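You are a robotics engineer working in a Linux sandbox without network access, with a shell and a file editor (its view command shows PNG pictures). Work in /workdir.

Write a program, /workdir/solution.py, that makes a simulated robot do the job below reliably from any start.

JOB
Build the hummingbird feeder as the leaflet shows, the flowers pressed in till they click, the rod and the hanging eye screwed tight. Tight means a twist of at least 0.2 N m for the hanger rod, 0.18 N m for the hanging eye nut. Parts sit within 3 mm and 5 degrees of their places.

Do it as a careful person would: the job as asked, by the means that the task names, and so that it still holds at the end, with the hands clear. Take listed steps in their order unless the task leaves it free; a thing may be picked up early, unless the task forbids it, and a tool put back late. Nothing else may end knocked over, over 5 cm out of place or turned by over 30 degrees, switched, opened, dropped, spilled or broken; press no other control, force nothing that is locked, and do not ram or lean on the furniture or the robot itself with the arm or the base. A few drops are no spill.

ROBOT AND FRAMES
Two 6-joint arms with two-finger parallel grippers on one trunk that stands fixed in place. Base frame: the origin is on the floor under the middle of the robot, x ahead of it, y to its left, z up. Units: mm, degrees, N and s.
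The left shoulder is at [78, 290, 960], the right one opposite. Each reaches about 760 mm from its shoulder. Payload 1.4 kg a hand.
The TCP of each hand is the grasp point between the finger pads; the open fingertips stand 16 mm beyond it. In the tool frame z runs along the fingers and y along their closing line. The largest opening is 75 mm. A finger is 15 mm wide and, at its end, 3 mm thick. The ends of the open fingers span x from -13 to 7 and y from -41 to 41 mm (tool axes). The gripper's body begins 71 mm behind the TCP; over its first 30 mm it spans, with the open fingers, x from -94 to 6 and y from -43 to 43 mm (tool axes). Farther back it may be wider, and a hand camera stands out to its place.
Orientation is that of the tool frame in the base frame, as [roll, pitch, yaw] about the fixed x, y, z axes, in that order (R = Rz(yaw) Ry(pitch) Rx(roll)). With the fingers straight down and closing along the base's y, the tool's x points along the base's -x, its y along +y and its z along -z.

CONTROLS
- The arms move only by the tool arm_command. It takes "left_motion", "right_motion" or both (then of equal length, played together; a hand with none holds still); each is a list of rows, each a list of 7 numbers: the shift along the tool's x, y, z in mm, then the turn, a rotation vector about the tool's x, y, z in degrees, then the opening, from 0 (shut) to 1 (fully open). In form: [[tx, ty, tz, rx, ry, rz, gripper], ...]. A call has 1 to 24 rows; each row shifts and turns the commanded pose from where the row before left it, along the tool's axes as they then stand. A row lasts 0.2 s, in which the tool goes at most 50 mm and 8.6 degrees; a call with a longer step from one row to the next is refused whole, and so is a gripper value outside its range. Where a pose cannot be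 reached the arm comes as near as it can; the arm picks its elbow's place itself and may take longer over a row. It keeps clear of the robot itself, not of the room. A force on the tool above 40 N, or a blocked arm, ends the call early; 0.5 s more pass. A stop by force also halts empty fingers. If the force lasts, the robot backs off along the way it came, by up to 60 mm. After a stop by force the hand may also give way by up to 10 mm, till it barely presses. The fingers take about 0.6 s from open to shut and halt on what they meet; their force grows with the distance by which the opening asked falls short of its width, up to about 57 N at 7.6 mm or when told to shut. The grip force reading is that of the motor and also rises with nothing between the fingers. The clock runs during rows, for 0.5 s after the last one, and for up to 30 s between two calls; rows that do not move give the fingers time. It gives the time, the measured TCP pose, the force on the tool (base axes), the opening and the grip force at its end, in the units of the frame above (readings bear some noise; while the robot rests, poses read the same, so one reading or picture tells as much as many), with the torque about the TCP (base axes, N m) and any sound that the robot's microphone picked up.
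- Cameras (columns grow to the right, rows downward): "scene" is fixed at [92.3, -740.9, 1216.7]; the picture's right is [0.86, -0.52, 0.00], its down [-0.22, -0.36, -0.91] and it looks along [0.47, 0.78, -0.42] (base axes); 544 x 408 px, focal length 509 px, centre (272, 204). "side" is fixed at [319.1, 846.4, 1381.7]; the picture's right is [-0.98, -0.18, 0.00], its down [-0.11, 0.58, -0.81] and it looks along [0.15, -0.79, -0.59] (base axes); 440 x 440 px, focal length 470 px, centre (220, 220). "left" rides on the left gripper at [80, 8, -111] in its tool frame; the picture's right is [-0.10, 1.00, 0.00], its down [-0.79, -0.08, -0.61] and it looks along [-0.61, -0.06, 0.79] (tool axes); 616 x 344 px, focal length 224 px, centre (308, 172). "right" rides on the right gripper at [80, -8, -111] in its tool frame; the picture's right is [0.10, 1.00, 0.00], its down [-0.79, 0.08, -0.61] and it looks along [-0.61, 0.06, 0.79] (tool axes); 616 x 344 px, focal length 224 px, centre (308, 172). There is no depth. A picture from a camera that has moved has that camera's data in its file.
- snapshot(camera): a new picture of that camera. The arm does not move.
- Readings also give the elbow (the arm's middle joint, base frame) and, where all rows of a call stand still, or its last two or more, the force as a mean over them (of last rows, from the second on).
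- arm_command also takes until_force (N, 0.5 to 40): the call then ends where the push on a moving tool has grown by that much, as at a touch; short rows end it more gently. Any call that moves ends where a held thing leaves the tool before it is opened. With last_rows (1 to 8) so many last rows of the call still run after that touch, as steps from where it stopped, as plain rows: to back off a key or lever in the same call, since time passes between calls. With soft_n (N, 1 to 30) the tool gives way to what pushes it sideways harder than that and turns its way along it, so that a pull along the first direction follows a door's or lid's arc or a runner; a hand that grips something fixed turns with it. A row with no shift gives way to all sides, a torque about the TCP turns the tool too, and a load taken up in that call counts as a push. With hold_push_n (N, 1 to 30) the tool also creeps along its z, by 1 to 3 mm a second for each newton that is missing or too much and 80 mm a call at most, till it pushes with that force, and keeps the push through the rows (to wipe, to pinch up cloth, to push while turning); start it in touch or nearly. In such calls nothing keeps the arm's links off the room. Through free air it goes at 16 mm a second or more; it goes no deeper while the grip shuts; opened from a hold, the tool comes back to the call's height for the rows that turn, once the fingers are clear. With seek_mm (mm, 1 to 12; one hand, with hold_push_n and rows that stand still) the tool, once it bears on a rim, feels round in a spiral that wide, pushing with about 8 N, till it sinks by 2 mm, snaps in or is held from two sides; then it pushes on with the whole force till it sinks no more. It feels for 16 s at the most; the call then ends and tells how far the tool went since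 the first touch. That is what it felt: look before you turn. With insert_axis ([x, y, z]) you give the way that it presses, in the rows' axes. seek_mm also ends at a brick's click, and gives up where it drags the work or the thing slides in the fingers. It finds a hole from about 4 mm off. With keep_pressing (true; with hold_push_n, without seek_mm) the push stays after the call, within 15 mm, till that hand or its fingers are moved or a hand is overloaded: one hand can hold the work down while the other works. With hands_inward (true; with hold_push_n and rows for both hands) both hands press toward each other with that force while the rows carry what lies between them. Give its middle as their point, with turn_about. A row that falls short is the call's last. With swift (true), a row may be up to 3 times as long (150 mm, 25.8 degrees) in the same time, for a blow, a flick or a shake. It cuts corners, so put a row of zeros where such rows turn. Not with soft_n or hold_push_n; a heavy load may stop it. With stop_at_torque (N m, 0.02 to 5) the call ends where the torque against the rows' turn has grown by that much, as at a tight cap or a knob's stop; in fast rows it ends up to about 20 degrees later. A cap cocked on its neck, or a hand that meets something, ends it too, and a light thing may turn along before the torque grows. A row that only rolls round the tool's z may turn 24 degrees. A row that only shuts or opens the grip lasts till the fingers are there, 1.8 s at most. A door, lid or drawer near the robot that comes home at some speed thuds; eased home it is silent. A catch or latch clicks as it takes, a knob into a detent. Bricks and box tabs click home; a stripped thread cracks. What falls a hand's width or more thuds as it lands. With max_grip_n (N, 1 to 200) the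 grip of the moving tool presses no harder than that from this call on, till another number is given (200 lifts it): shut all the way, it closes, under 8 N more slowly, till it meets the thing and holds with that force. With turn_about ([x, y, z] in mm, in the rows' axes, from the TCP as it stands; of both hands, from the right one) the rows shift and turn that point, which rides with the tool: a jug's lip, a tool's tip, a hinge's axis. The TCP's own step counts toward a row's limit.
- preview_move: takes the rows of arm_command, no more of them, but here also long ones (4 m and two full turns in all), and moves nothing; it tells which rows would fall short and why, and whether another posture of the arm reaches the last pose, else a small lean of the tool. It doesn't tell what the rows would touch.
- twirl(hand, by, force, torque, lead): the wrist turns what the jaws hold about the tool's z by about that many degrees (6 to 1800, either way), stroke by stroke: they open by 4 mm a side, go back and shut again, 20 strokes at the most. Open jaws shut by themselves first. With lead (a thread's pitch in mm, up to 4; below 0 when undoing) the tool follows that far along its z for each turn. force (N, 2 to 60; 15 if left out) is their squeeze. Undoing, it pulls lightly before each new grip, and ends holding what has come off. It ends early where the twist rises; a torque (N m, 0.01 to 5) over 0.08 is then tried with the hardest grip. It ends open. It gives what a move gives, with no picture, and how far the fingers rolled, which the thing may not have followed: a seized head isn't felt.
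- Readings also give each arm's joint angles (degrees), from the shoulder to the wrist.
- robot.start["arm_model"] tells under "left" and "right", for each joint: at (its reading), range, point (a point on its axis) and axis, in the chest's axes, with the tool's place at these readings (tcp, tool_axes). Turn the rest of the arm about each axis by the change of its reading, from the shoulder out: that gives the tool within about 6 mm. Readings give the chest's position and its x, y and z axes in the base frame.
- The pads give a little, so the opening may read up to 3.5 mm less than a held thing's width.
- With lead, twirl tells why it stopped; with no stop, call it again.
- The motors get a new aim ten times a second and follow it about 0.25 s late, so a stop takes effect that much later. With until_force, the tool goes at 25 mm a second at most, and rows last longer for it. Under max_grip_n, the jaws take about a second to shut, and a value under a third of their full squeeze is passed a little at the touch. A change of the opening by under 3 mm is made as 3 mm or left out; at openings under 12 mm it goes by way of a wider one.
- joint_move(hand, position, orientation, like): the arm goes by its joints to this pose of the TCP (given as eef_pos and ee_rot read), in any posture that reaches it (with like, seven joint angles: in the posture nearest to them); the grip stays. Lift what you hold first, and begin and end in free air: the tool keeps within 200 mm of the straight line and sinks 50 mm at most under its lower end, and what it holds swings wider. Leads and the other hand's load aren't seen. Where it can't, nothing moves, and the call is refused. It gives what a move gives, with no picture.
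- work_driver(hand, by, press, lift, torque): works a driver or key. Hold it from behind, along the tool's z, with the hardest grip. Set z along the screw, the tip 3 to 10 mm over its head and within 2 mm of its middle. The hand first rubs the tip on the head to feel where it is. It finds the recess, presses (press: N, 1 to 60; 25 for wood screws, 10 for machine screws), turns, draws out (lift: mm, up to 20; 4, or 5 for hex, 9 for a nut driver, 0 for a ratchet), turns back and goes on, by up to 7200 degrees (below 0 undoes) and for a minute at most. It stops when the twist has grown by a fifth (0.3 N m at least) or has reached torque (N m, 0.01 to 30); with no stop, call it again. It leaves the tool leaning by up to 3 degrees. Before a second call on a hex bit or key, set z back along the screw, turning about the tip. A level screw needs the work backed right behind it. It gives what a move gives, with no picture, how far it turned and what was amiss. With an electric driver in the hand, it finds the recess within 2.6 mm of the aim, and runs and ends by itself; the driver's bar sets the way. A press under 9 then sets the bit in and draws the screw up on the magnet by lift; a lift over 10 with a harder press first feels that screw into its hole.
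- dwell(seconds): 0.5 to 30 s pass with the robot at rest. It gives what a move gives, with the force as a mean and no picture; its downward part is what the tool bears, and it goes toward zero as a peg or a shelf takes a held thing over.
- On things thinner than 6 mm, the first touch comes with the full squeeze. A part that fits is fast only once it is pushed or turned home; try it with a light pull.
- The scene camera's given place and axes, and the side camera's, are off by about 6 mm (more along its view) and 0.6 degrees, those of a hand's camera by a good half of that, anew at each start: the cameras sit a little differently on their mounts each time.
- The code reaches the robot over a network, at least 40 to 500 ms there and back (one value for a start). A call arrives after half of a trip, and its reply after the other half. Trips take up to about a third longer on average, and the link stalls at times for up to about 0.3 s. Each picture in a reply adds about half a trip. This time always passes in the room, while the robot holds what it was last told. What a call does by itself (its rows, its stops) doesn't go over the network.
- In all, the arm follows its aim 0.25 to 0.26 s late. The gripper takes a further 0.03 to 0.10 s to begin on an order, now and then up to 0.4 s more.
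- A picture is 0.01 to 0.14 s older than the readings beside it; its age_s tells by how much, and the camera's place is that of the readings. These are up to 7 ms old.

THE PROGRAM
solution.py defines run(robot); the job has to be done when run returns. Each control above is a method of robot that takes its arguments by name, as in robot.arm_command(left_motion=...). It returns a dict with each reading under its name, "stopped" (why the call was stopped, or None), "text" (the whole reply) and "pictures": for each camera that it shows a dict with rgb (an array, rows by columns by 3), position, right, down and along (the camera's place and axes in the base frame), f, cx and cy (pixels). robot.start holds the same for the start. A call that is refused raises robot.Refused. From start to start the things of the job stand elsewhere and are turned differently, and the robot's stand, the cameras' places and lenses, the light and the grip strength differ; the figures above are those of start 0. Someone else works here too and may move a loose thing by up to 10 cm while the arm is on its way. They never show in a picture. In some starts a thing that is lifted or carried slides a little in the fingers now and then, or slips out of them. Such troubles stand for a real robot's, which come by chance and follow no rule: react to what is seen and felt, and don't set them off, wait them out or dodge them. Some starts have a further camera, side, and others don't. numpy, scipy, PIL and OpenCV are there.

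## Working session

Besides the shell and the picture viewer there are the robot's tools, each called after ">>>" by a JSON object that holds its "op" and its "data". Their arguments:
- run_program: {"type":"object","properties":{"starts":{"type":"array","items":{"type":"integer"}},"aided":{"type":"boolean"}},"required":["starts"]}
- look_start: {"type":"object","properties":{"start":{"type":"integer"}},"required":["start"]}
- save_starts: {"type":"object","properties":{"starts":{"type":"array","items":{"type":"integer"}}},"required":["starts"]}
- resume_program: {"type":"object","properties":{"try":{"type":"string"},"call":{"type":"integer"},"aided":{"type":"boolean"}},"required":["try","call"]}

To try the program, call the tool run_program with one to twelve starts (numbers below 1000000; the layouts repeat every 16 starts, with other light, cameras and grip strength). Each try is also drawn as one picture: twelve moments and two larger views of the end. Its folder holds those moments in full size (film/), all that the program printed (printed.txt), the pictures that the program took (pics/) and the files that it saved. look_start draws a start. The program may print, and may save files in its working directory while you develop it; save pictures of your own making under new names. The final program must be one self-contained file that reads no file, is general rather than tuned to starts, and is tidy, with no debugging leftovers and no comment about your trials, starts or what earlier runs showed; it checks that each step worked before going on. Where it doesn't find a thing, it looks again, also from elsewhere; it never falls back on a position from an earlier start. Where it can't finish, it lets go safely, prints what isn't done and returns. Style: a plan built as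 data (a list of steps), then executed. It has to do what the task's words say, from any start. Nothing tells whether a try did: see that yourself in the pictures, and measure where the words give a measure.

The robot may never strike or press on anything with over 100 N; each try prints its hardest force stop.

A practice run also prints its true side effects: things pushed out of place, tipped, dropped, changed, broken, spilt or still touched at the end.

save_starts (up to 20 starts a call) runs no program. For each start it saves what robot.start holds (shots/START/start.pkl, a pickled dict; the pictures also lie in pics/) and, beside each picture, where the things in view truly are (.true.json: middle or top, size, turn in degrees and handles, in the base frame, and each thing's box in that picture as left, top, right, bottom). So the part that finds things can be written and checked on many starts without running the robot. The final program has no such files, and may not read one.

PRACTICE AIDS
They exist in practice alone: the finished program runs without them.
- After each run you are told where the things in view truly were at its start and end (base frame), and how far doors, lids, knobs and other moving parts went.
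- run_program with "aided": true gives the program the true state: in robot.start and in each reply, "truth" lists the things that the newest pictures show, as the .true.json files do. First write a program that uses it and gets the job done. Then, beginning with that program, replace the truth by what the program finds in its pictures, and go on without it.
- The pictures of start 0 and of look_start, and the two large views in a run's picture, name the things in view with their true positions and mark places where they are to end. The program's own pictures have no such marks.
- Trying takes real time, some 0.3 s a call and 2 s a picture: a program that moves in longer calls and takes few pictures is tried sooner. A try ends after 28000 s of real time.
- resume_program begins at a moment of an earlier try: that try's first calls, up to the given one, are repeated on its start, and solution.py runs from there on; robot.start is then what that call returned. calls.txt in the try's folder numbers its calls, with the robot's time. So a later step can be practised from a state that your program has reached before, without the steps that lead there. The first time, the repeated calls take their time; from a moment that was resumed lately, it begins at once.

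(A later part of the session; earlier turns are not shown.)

View /tmp/scene0.png

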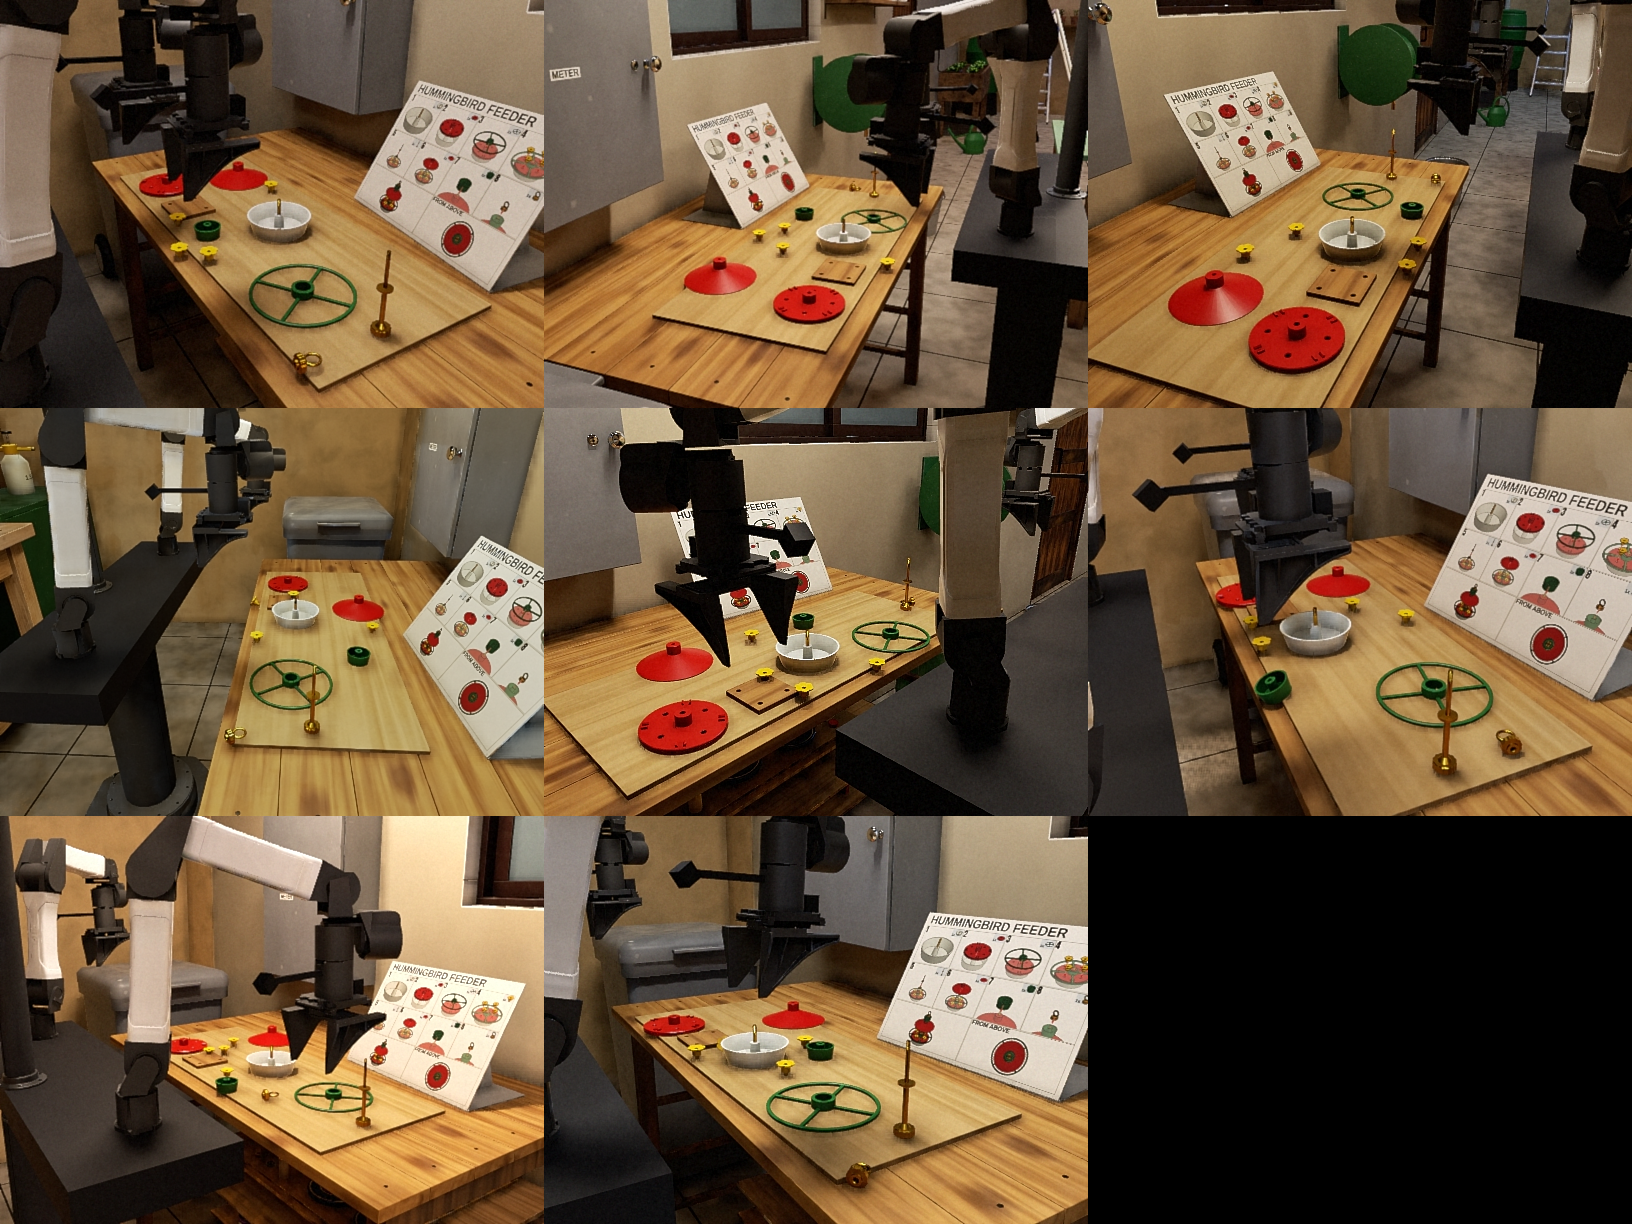

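View /tmp/side0.png

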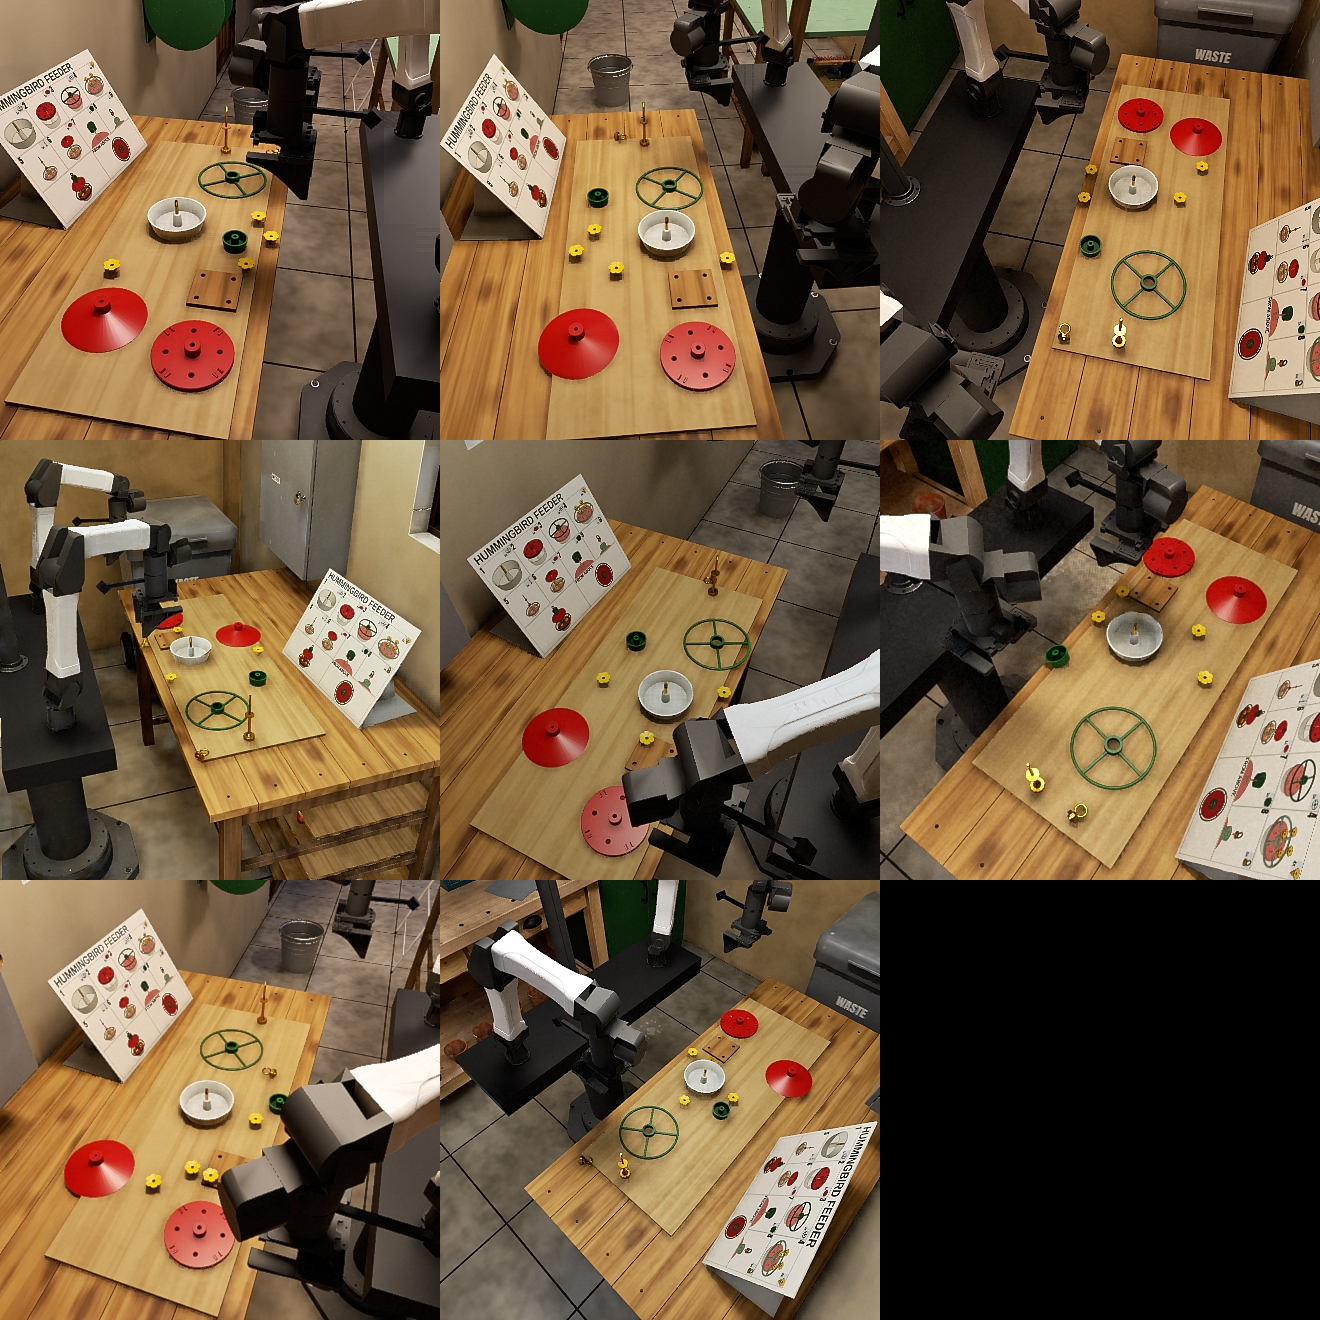

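>>> {"op": "look_start", "data": {"start": 7}}

```text
time: 0.0
left_eef_pos: [276.4, 443.3, 963.4]
left_ee_rot: [179.9, -1.2, -179.3]
left_contact_force: [-0.1, 0.9, -1.5]
left_ft_torque: [-0.01, -0.01, 0.0]
left_grip_width: 74.9
left_finger_force: 0.1
left_joint angles: [-28.5, 6.6, 0.0, 101.7, 72.7, 90.7, -27.8]
left_elbow: [104.1, 324.0, 1221.9]
right_eef_pos: [331.4, -216.2, 965.5]
right_ee_rot: [179.8, 0.1, -179.6]
right_contact_force: [-0.2, -1.0, -0.1]
right_ft_torque: [-0.01, 0.0, 0.01]
right_grip_width: 74.9
right_finger_force: 0.1
right_joint angles: [14.9, 11.8, 0.0, 94.9, 73.2, 89.8, 14.4]
right_elbow: [131.0, -281.0, 1218.1]
chest position: [-0.0, 0.1, 959.9]
chest axes: [[1.0, -0.0004, 0.0], [0.0004, 1.0, 0.0], [0.0, 0.0, 1.0]]
pictures: runs/002_start7/pics/000_scene.png, runs/002_start7/pics/000_right.png, runs/002_start7/pics/000_left.png, runs/002_start7/pics/000_side.png
```

```bash
cd /workdir; python3 -c "
from PIL import Image
a=Image.open('shots/5/pics/000_scene.png').crop((320,60,544,300)).resize((224*4,240*4),Image.LANCZOS)
b=Image.open('shots/7/pics/000_scene.png').crop((320,80,544,300)).resize((224*4,220*4),Image.LANCZOS)
o=Image.new('RGB',(224*8,960)); o.paste(a,(0,0)); o.paste(b,(224*4,0)); o.save('/tmp/leaf.png')
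"
```

```text
(no output)
```

View /tmp/leaf.png

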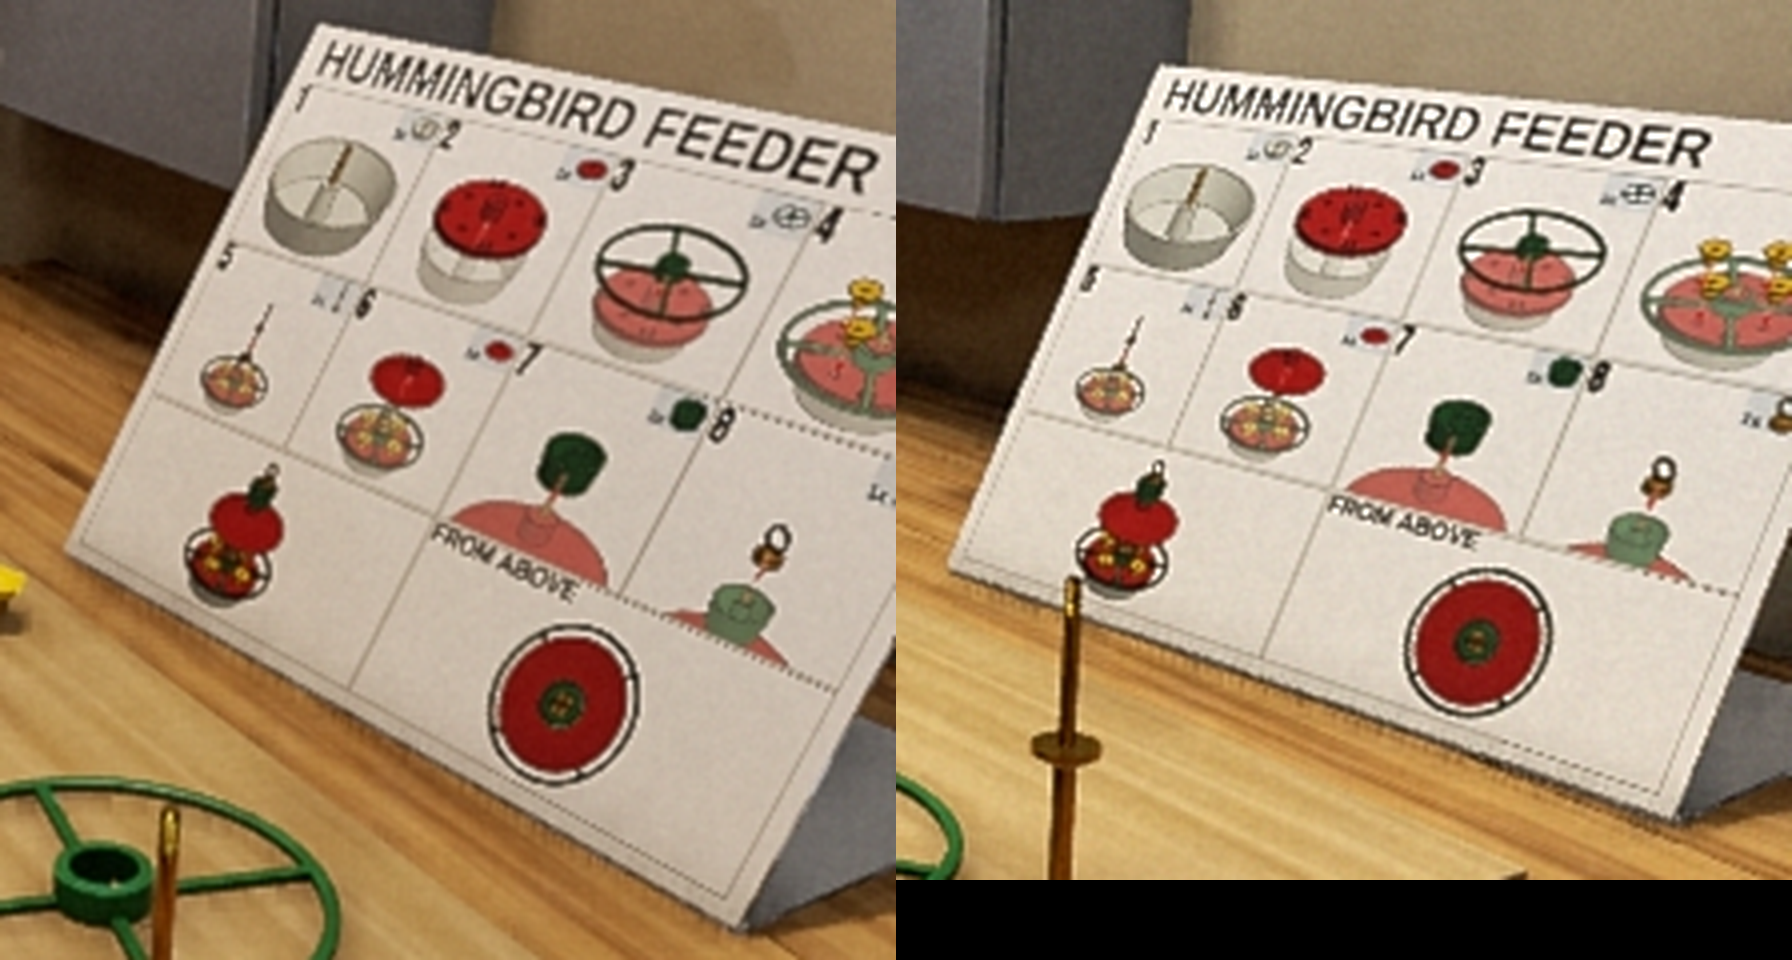

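```bash
cd /workdir; python3 -c "
from PIL import Image
ims=[Image.open(f'runs/002_start7/pics/000_{c}.png') for c in ['scene','side','left','right']]
o=Image.new('RGB',(1232,790))
o.paste(ims[0],(0,0));o.paste(ims[1],(616,0));o.paste(ims[2],(0,444));o.paste(ims[3],(616,444));o.save('/tmp/a.png')
"; ls -R runs | head; cat shots/7/pics/*.json | head -c 300
```

```text
runs:
002_start7

runs/002_start7:
pics

runs/002_start7/pics:
000_left.json
000_left.png
000_right.json
{"position": [197.7, 451.3, 1075.4], "right": [0.083, 0.9966, -0.0001], "down": [0.8011, -0.0667, 0.5948], "along": [0.5928, -0.0494, -0.8039], "f": 223.5, "cx": 308.0, "cy": 172.0, "age_s": 0.099}{"time_s": 0.0, "things": [{"name": "nectar basin", "centre": [478.0, 73.0, 778.0], "size": [126.0, 126
```

View /tmp/a.png

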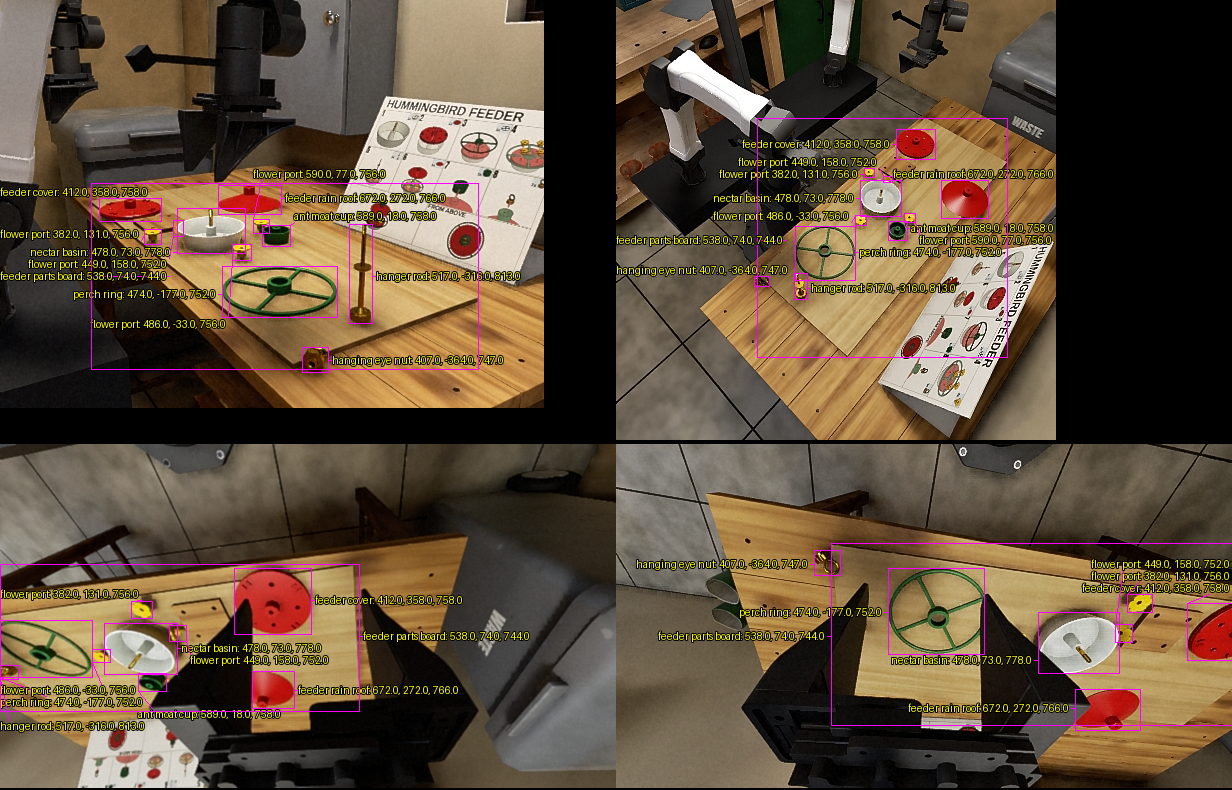

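```bash
mkdir -p /workdir/dev && cd /workdir && cat > solution.py <<'EOF'
import numpy as np, time, pickle, os
from scipy.spatial.transform import Rotation as Rot
def pose(r,h): return np.array(r[h+'_eef_pos'],float), Rot.from_euler('xyz',r[h+'_ee_rot'],degrees=True).as_matrix()
def rows_to(p0,R0,p1,R1,g,step=40,ast=7):
    rv=Rot.from_matrix(R0.T@R1).as_rotvec(degrees=True)
    n=int(max(1,np.ceil(np.linalg.norm(p1-p0)/step),np.ceil(np.linalg.norm(rv)/ast)))
    rows=[];R=R0
    for i in range(n):
        rows.append([*map(float,R.T@(p1-p0)/n),*map(float,rv/n),g]); R=R@Rot.from_rotvec(rv/n,degrees=True).as_matrix()
    return rows
def run(robot):
    print(os.getcwd(), [a for a in dir(robot) if not a.startswith('_')])
    r=robot.start
    t=time.time()
    for k in range(3):
        r=robot.arm_command(left_motion=[[0,0,0,0,0,0,1]])
        print(round(time.time()-t,2), r['time'], r['left_eef_pos'], r['left_ee_rot'], list(r['pictures']))
    print(r['text']); print(r.keys())
    for d in ([10,0,0],[-10,0,0],[0,10,0],[0,-10,0],[0,0,10],[0,0,-10],[2,0,0],[2,0,0],[2,0,0],[-2,0,0],[-2,0,0],[-2,0,0],[0,2,0],[0,2,0],[0,-2,0],[0,-2,0]):
        r=robot.arm_command(left_motion=[[*d,0,0,0,1]])
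        print(d,round(time.time()-t,2), r['time'], r['left_eef_pos'], r['left_ee_rot'], r['left_contact_force'], list(r['pictures']))
    r=robot.snapshot(camera='left'); print(r['text'], r.keys(), list(r['pictures']), round(time.time()-t,2))
    r=robot.dwell(seconds=0.5); print(r['text'], r.keys(), round(time.time()-t,2))
    r=robot.preview_move(left_motion=[[-400,0,100,0,0,0,1]]); print(r['text'], r.keys(), round(time.time()-t,2))
    print(robot.start.get('truth'))
EOF
```

```text
(no output)
```

>>> {"op": "run_program", "data": {"starts": [0], "aided": true}}

```text
start 0: the program ran to its end; ended at 26 s after 22 calls; force stops 0; side effects: none; picture: runs/003_start0/film.png
truly, at the start (base frame, mm): nectar basin middle [568.0, 35.0, 778.0], turned 52.0 degrees; feeder cover middle [452.0, 370.0, 758.0], turned -79.0 degrees; perch ring middle [481.0, -180.0, 752.0], turned -101.0 degrees; feeder rain roof middle [623.0, 322.0, 766.0], turned -89.0 degrees; ant moat cup middle [431.0, 82.0, 758.0], turned -99.0 degrees; hanger rod middle [523.0, -319.0, 813.0], turned -89.0 degrees; hanging eye nut middle [393.0, -324.0, 756.0], turned 82.0 degrees; flower port middle [397.0, 155.0, 756.0], turned 115.0 degrees; flower port middle [393.0, -7.0, 756.0], turned -157.0 degrees; flower port middle [358.0, 48.0, 747.0], turned -88.0 degrees; flower port middle [652.0, 209.0, 756.0], turned -156.0 degrees; feeder parts board middle [547.0, 71.0, 744.0], turned -89.0 degrees
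truly, at the end (base frame, mm): nectar basin middle [568.0, 35.0, 778.0], turned 52.0 degrees; feeder cover middle [452.0, 370.0, 758.0], turned -79.0 degrees; perch ring middle [481.0, -180.0, 752.0], turned -101.0 degrees; feeder rain roof middle [623.0, 322.0, 766.0], turned -89.0 degrees; ant moat cup middle [431.0, 82.0, 758.0], turned -99.0 degrees; hanger rod middle [523.0, -319.0, 813.0], turned -89.0 degrees; hanging eye nut middle [393.0, -324.0, 756.0], turned 82.0 degrees; flower port middle [397.0, 155.0, 756.0], turned 115.0 degrees; flower port middle [393.0, -7.0, 756.0], turned -157.0 degrees; flower port middle [358.0, 48.0, 747.0], turned -88.0 degrees; flower port middle [652.0, 209.0, 756.0], turned -156.0 degrees; feeder parts board middle [547.0, 71.0, 744.0], turned -89.0 degrees
: [0.0, 0.1, 959.9]
chest axes: [[1.0, 0.0, 0.0], [0.0, 1.0, 0.0], [0.0, 0.0, 1.0]] dict_keys(['stopped', 'text', 'time', 'left_eef_pos', 'left_ee_rot', 'left_contact_force', 'left_mean force', 'left_ft_torque', 'left_grip_width', 'left_finger_force', 'left_joint angles', 'left_elbow', 'right_eef_pos', 'right_ee_rot', 'right_contact_force', 'right_mean force', 'right_ft_torque', 'right_grip_width', 'right_finger_force', 'right_joint angles', 'right_elbow', 'chest position', 'chest axes', 'truth', 'pictures']) 61.69
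left hand would fall short: row 1 (row 1: joint 4 at its end (1 is at the shoulder); short by 234.0 mm and 0.0 degrees; no clear posture reaches the last pose from here) dict_keys(['stopped', 'text', 'left hand would fall short', 'truth', 'pictures']) 62.93
[{'name': 'nectar basin', 'centre': [568.0, 35.0, 778.0], 'size': [126.0, 126.0, 68.0], 'yaw': 52.0, 'tilt': 0, 'foot_top_z': [744.0, 812.0]}, {'name': 'feeder cover', 'centre': [452.0, 370.0, 758.0], 'size': [133.0, 133.0, 28.0], 'yaw': -79.0, 'tilt': 0, 'foot_top_z': [744.0, 772.0]}, {'name': 'perch ring', 'centre': [481.0, -180.0, 752.0], 'size': [173.0, 173.0, 16.0], 'yaw': -101.0, 'tilt': 0, 'foot_top_z': [744.0, 760.0]}, {'name': 'feeder rain roof', 'centre': [623.0, 322.0, 766.0], 'size': [145.0, 145.0, 44.0], 'yaw': -89.0, 'tilt': 0, 'foot_top_z': [744.0, 788.0]}, {'name': 'ant moat cup', 'centre': [431.0, 82.0, 758.0], 'size': [52.0, 52.0, 28.0], 'yaw': -99.0, 'tilt': 0, 'foot_top_z': [744.0, 772.0]}, {'name': 'hanger rod', 'centre': [523.0, -319.0, 813.0], 'size': [27.0, 27.0, 139.0], 'yaw': -89.0, 'tilt': 0, 'foot_top_z': [744.0, 883.0]}, {'name': 'hanging eye nut', 'centre': [393.0, -324.0, 756.0], 'size': [28.0, 24.0, 39.0], 'yaw': 82.0, 'tilt': 90, 'foot_top_z': [744.0, 768.0]}, {'name': 'flower port', 'centre': [397.0, 155.0, 756.0], 'size': [30.0, 30.0, 23.0], 'yaw': 115.0, 'tilt': 0, 'foot_top_z': [744.0, 767.0]}, {'name': 'flower port', 'centre': [393.0, -7.0, 756.0], 'size': [30.0, 30.0, 23.0], 'yaw': -157.0, 'tilt': 0, 'foot_top_z': [744.0, 767.0]}, {'name': 'flower port', 'centre': [358.0, 48.0, 747.0], 'size': [30.0, 30.0, 23.0], 'yaw': -88.0, 'tilt': 0, 'foot_top_z': [735.0, 758.0]}, {'name': 'flower port', 'centre': [652.0, 209.0, 756.0], 'size': [30.0, 30.0, 23.0], 'yaw': -156.0, 'tilt': 0, 'foot_top_z':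 [744.0, 767.0]}, {'name': 'feeder parts board', 'centre': [547.0, 71.0, 744.0], 'size': [860.0, 340.0, 18.0], 'yaw': -89.0, 'tilt': 0, 'foot_top_z': [735.0, 753.0]}]
```

```bash
cd /workdir; ls -R runs/003_start0 | head -40; cut -c1-400 runs/003_start0/printed.txt | head -70; head -5 runs/003_start0/calls.txt
```

```text
runs/003_start0:
calls.txt
film
film.png
pics
printed.txt
solution.py

runs/003_start0/film:
00_0s.png
01_0s.png
02_6s.png
03_6s.png
04_12s.png
05_12s.png
06_18s.png
07_18s.png
08_23s.png
09_23s.png
10_26s.png
11_26s.png

runs/003_start0/pics:
000_left.json
000_left.png
000_right.json
000_right.png
000_scene.json
000_scene.png
000_side.json
000_side.png
023_left.json
023_left.png
/workdir/runs/003_start0 ['Refused', 'start']
2.48 1.1 [300.6, 143.9, 966.3] [-179.3, -0.3, 179.6] []
5.29 2.4 [300.6, 143.9, 966.3] [-179.3, -0.3, 179.6] []
7.81 3.5 [300.6, 143.9, 966.3] [-179.3, -0.3, 179.6] []
time: 3.5
left_eef_pos: [300.6, 143.9, 966.3]
left_ee_rot: [-179.3, -0.3, 179.6]
left_contact_force: [0.2, -0.3, -0.1]
left_mean force: [0.12, -0.18, -0.1]
left_ft_torque: [0.0, 0.01, -0.01]
left_grip_width: 74.9
left_finger_force: 0.0
left_joint angles: [28.4, 11.6, 0.0, 95.0, 73.4, 89.3, 28.0]
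left_elbow: [123.9, 264.8, 1219.1]
right_eef_pos: [304.1, -132.2, 966.2]
right_ee_rot: [179.4, -0.4, -179.3]
right_contact_force: [-0.1, 0.2, -0.2]
right_mean force: [0.29, -0.19, -0.2]
right_ft_torque: [-0.01, 0.02, 0.0]
right_grip_width: 74.9
right_finger_force: 0.1
right_joint angles: [30.0, 13.5, 0.0, 92.6, 73.9, 89.3, 29.3]
right_elbow: [131.2, -259.0, 1216.9]
left joints allow a turn about the tool's z of: [150.0, -90.0]
chest position: [0.0, 0.1, 959.9]
chest axes: [[1.0, 0.0, 0.0], [0.0, 1.0, 0.0], [0.0, 0.0, 1.0]]
dict_keys(['stopped', 'text', 'time', 'left_eef_pos', 'left_ee_rot', 'left_contact_force', 'left_mean force', 'left_ft_torque', 'left_grip_width', 'left_finger_force', 'left_joint angles', 'left_elbow', 'right_eef_pos', 'right_ee_rot', 'right_contact_force', 'right_mean force', 'right_ft_torque', 'right_grip_width', 'right_finger_force', 'right_joint angles', 'right_elbow', "left joints allow a tu
[10, 0, 0] 10.23 4.8 [293.6, 145.3, 962.2] [-179.9, -1.4, 179.3] [3.1, -1.7, 0.9] []
[-10, 0, 0] 12.99 6.0 [295.2, 145.7, 964.3] [-179.7, -1.0, 179.6] [-2.0, -0.3, -1.2] []
[0, 10, 0] 16.23 7.2 [298.8, 151.0, 964.5] [-179.6, -0.9, -179.9] [0.0, -0.5, -0.2] []
[0, -10, 0] 19.64 8.4 [297.7, 147.8, 965.4] [-179.6, -0.8, 179.4] [-2.5, 1.0, -1.7] []
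[0, 0, 10] 22.5 9.7 [301.9, 144.9, 964.1] [-179.0, 0.3, 179.3] [0.6, -0.4, 1.5] []
[0, 0, -10] 25.0 10.8 [299.7, 146.3, 964.2] [-179.3, -0.2, 179.3] [-1.3, 0.5, -0.9] []
[2, 0, 0] 28.37 12.0 [299.4, 146.2, 965.3] [-179.3, -0.3, 179.3] [-1.2, 1.0, 0.0] []
[2, 0, 0] 31.72 13.2 [299.4, 146.0, 965.5] [-179.3, -0.3, 179.4] [0.2, 0.5, -0.5] []
[2, 0, 0] 34.31 14.4 [298.7, 145.1, 965.5] [-179.3, -0.3, 179.3] [0.9, -0.6, 0.1] []
[-2, 0, 0] 36.77 15.6 [298.7, 145.1, 965.4] [-179.3, -0.3, 179.4] [1.0, -0.4, -0.2] []
[-2, 0, 0] 40.03 16.8 [298.7, 145.2, 965.3] [-179.3, -0.3, 179.4] [-0.9, 1.0, -0.7] []
[-2, 0, 0] 42.67 18.0 [298.8, 145.6, 965.3] [-179.3, -0.3, 179.4] [-1.7, 1.8, -2.1] []
[0, 2, 0] 45.85 19.2 [299.8, 145.9, 966.0] [-179.3, -0.2, 179.5] [-1.4, 0.7, -1.4] []
[0, 2, 0] 48.98 20.4 [300.2, 146.3, 966.1] [-179.3, -0.2, 179.6] [-1.2, -0.5, -0.2] []
[0, -2, 0] 52.24 21.6 [300.3, 146.2, 966.1] [-179.2, -0.1, 179.6] [0.0, 0.5, -0.6] []
[0, -2, 0] 54.98 22.9 [299.8, 145.4, 966.1] [-179.2, -0.1, 179.5] [-0.8, 0.0, -0.4] []
taken dict_keys(['stopped', 'text', 'taken', 'truth', 'pictures']) ['left'] 56.8
time: 25.1
left_eef_pos: [299.9, 145.1, 965.9]
left_ee_rot: [-179.2, -0.1, 179.5]
left_contact_force: [-0.8, 0.5, -1.9]
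left_mean force: [-0.9, 0.61, -0.5]
left_ft_torque: [0.01, -0.02, 0.0]
left_grip_width: 74.9
left_finger_force: 0.0
left_joint angles: [28.3, 11.1, 0.0, 95.6, 73.1, 89.3, 27.8]
left_elbow: [122.2, 266.1, 1219.0]
right_eef_pos: [304.1, -132.2, 966.2]
right_ee_rot: [179.4, -0.4, -179.3]
right_contact_force: [0.0, -0.3, 0.7]
right_mean force: [-0.19, -0.33, 0.02]
right_ft_torque: [0.0, 0.01, 0.01]
right_grip_width: 74.9
right_finger_force: 0.0
right_joint angles: [29.9, 13.5, 0.0, 92.6, 73.9, 89.3, 29.3]
right_elbow: [131.2, -259.0, 1216.9]
chest position: [0.0, 0.1, 959.9]
chest axes: [[1.0, 0.0, 0.0], [0.0, 1.0, 0.0], [0.0, 0.0, 1.0]] dict_keys(['stopped', 'text', 'time', 'left_eef_pos', 'left_ee_rot', 'left_contact_force', 'left_mean force', 'left_ft_torque', 'left_grip_width', 'left_finger_force', 'left_joint angles', 'left_elbow', 'right_eef_pos', 'right_ee_rot', 'right_contact_force', 'right_mean force', 'right_ft_torque', 'right_grip_width', 'right_finger_forc
left hand would fall short: row 1 (row 1: joint 4 at its end (1 is at the shoulder); short by 234.0 mm and 0.0 degrees; no clear posture reaches the last pose from here) dict_keys(['stopped', 'text', 'left hand would fall short', 'truth', 'pictures']) 62.93
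[{'name': 'nectar basin', 'centre': [568.0, 35.0, 778.0], 'size': [126.0, 126.0, 68.0], 'yaw': 52.0, 'tilt': 0, 'foot_top_z': [744.0, 812.0]}, {'name': 'feeder cover', 'centre': [452.0, 370.0, 758.0], 'size': [133.0, 133.0, 28.0], 'yaw': -79.0, 'tilt': 0, 'foot_top_z': [744.0, 772.0]}, {'name': 'perch ring', 'centre': [481.0, -180.0, 752.0], 'size': [173.0, 173.0, 16.0], 'yaw': -101.0, 'tilt': 0, 
1 1.1 s arm_command
2 2.4 s arm_command
3 3.5 s arm_command
4 4.8 s arm_command
5 6.0 s arm_command
```

```bash
cd /workdir/dev && cat > kin0.py <<'EOF'
import numpy as np, pickle
from scipy.spatial.transform import Rotation as Rot
def rot(v): return Rot.from_rotvec(v,degrees=True).as_matrix()
class Kin:
    def __init__(s,start,h):
        m=start['arm_model'][h]; keep=[0,1,3,4,5,6]
        c=np.array(start['chest position'],float)
        s.q0=np.array(m['at'])[keep]; s.pt=np.array(m['point'])[keep]+c
        s.ax=np.array(m['axis'])[keep]; s.ax/=np.linalg.norm(s.ax,axis=1)[:,None]
        s.lim=np.array(m['range'])[keep]; s.p0=np.array(m['tcp'])+c
        u,_,vt=np.linalg.svd(np.array(m['tool_axes']).T); s.R0=u@vt
    def fk(s,q,full=False):
        R=np.eye(3);t=np.zeros(3);P=[];A=[]
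        for i in range(6):
            P.append(R@s.pt[i]+t);A.append(R@s.ax[i])
            Ri=rot(s.ax[i]*(q[i]-s.q0[i])); t=t+R@(s.pt[i]-Ri@s.pt[i]); R=R@Ri
        p=R@s.p0+t
        if full: return p,R@s.R0,np.array(P),np.array(A)
        return p,R@s.R0
    def jac(s,q):
        p,R,P,A=s.fk(q,True)
        return p,R,np.vstack([np.cross(A,p-P).T*np.pi/180,A.T])
    def ik(s,p,R,q=None,lim=True):
        q=(s.q0 if q is None else np.array(q,float)).copy()
        for _ in range(60):
            pp,RR,J=s.jac(q); e=np.r_[p-pp,Rot.from_matrix(R@RR.T).as_rotvec(degrees=True)]
            if np.abs(e).max()<1e-3: break
            d=np.linalg.solve(J.T@J+1e-3*np.eye(6),J.T@e); d*=min(1,20/np.abs(d).max()); q+=d
            if lim: q=np.clip(q,s.lim[:,0],s.lim[:,1])
        return q,np.abs(e).max()
if __name__=='__main__':
    st=pickle.load(open('/workdir/shots/0/start.pkl','rb'))
    k=Kin(st,'left')
    p,R,P,A=k.fk(np.array([0,0,90,90,90,0.]),True); np.set_printoptions(precision=2,suppress=True)
    print(p,R,P,A,sep='\n')
    D=np.diag([-1.,1,-1])
    for pitch in (0,10,20,30):
      for yaw in (0,60,90,115):
        if pitch and yaw: continue
        out=[]
        for z in (750,800,850,900,930,950,960,970,980,1000,1020):
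            q=k.q0; best=None
            for r in range(250,720,5):
                q2,e=k.ik(np.array([60+r,300,z]),rot([0,-pitch,0])@rot([0,0,yaw])@D,q)
                if e<0.1: best=r;q=q2
                elif best: break
            out.append((z,best))
        print(pitch,yaw,out)
EOF
python3 kin0.py
```

```text
[ 280.98  300.08 1043.6 ]
[[-1.  0. -0.]
 [ 0.  1.  0.]
 [ 0.  0. -1.]]
[[  60.    300.1   919.  ]
 [  80.05  300.04  959.9 ]
 [  80.02  300.13 1223.94]
 [ 325.07  300.05 1283.87]
 [ 364.52  300.05 1209.86]
 [ 325.02  300.14 1174.57]]
[[ 0.  0. -1.]
 [ 0.  1.  0.]
 [ 0.  1. -0.]
 [ 0.  1.  0.]
 [ 1. -0. -0.]
 [ 0.  0.  1.]]
0 0 [(750, 490), (800, 485), (850, 470), (900, 450), (930, 430), (950, 415), (960, 405), (970, 395), (980, 380), (1000, 350), (1020, 310)]
0 60 [(750, 510), (800, 505), (850, 495), (900, 470), (930, 450), (950, 435), (960, 425), (970, 415), (980, 400), (1000, 370), (1020, 330)]
0 90 [(750, 530), (800, 525), (850, 515), (900, 495), (930, 475), (950, 455), (960, 445), (970, 435), (980, 425), (1000, 395), (1020, 350)]
0 115 [(750, 550), (800, 545), (850, 535), (900, 510), (930, 490), (950, 475), (960, 465), (970, 455), (980, 445), (1000, 415), (1020, 370)]
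10 0 [(750, 530), (800, 525), (850, 515), (900, 500), (930, 485), (950, 475), (960, 465), (970, 460), (980, 450), (1000, 435), (1020, 410)]
20 0 [(750, 575), (800, 570), (850, 560), (900, 540), (930, 530), (950, 520), (960, 515), (970, 510), (980, 505), (1000, 490), (1020, 475)]
30 0 [(750, 615), (800, 610), (850, 600), (900, 585), (930, 575), (950, 565), (960, 560), (970, 555), (980, 550), (1000, 540), (1020, 525)]
```

```bash
cd /workdir/dev && cat > xlib.py <<'EOF'
import numpy as np, time, pickle, os
from scipy.spatial.transform import Rotation as Rot
def rot(v): return Rot.from_rotvec(np.array(v,float),degrees=True).as_matrix()
def pose(r,h): return np.array(r[h+'_eef_pos'],float), Rot.from_euler('xyz',r[h+'_ee_rot'],degrees=True).as_matrix()
DOWN=np.diag([-1.,1,-1])
def ori(az,pitch,roll=0): return rot([0,0,az])@rot([0,-pitch,0])@rot([0,0,roll])@DOWN
def azim(h,p): return np.degrees(np.arctan2(p[1]-(300 if h=='left' else -300),p[0]-60))
def rows_to(p0,R0,p1,R1,g,step=40,ast=7):
    rv=Rot.from_matrix(R0.T@R1).as_rotvec(degrees=True)
    n=int(max(1,np.ceil(np.linalg.norm(p1-p0)/step),np.ceil(np.linalg.norm(rv)/ast)))
    rows=[];R=R0
    for i in range(n):
        rows.append([*map(float,R.T@(p1-p0)/n),*map(float,rv/n),g]); R=R@rot(rv/n)
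    return rows
class X:
    def __init__(s,robot):
        s.robot=robot; s.r=robot.start; s.cmd={h:pose(s.r,h) for h in ('left','right')}; s.g={'left':1.,'right':1.}; s.log=[('start',None,robot.start)]; s.t=time.time()
    def note(s,kind,h,r):
        s.log.append((kind,{k:(v[0].copy(),v[1].copy()) for k,v in s.cmd.items()},r))
        if h:
            s.r=r; p,R=pose(r,h); c=s.cmd[h]
            print(kind,h,'t',r['time'],'real',round(time.time()-s.t,1),'p',p,'e',np.round(p-c[0],1),np.round(Rot.from_matrix(R@c[1].T).as_rotvec(degrees=True),1),'F',r[h+'_contact_force'],'q',r[h+'_joint angles'],'w',r[h+'_grip_width'],r['stopped'] or '')
    def go(s,h,p,R=None,g=None,step=40,**kw):
        p=np.array(p,float); R=s.cmd[h][1] if R is None else R
        if g is not None: s.g[h]=g
        rows=rows_to(*s.cmd[h],p,R,s.g[h],step); s.cmd[h]=(p,R)
        for i in range(0,len(rows),24): r=s.robot.arm_command(**{h+'_motion':rows[i:i+24]},**kw)
        s.note('go',h,r); return r
    def dwell(s,h,t):
        r=s.robot.dwell(seconds=t); s.note('dwell',h,r); return r
    def snap(s,c):
        r=s.robot.snapshot(camera=c); s.note('snap',None,r); return r['pictures'][c]
    def save(s): pickle.dump(s.log,open('log.pkl','wb'))
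EOF
cat > x1.py <<'EOF'
def run(robot):
    x=X(robot)
    h='left'
    x.go(h,[350,300,900],ori(0,0))
    for t in (0.5,1,2,4,8): x.dwell(h,t)
    x.snap(h)
    def view(h,p,pitch,roll=0,az=None):
        x.go(h,p,ori(azim(h,p) if az is None else az,pitch,roll)); x.snap(h)
    view(h,[452,370,830],0)
    view(h,[452,370,795],0)
    view(h,[452,370,795],25)
    view(h,[452,370,850],25)
    view(h,[560,322,850],25)
    view(h,[600,322,820],35)
    view(h,[560,250,860],25)
    view(h,[397,155,850],0)
    view(h,[397,155,790],0)
    view(h,[397,155,790],30)
    view(h,[431,82,800],30)
    view(h,[431,82,800],10)
    view(h,[431,82,860],10)
    view(h,[530,55,850],25)
    view(h,[530,55,850],45)
    x.go(h,[330,300,950],ori(0,0))
    h='right'
    view(h,[481,-180,850],0)
    view(h,[481,-180,785],0)
    view(h,[481,-180,785],30)
    view(h,[430,-200,850],10)
    view(h,[393,-324,850],0)
    view(h,[393,-324,790],0)
    view(h,[393,-324,790],30)
    view(h,[393,-324,790],0,80)
    view(h,[393,-324,790],0,-80)
    view(h,[450,-319,830],35)
    view(h,[450,-319,880],35)
    view(h,[450,-319,940],10)
    view(h,[523,-319,920],15)
    x.save()
EOF
cat xlib.py x1.py > ../solution.py
```

```text
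(no output)
```

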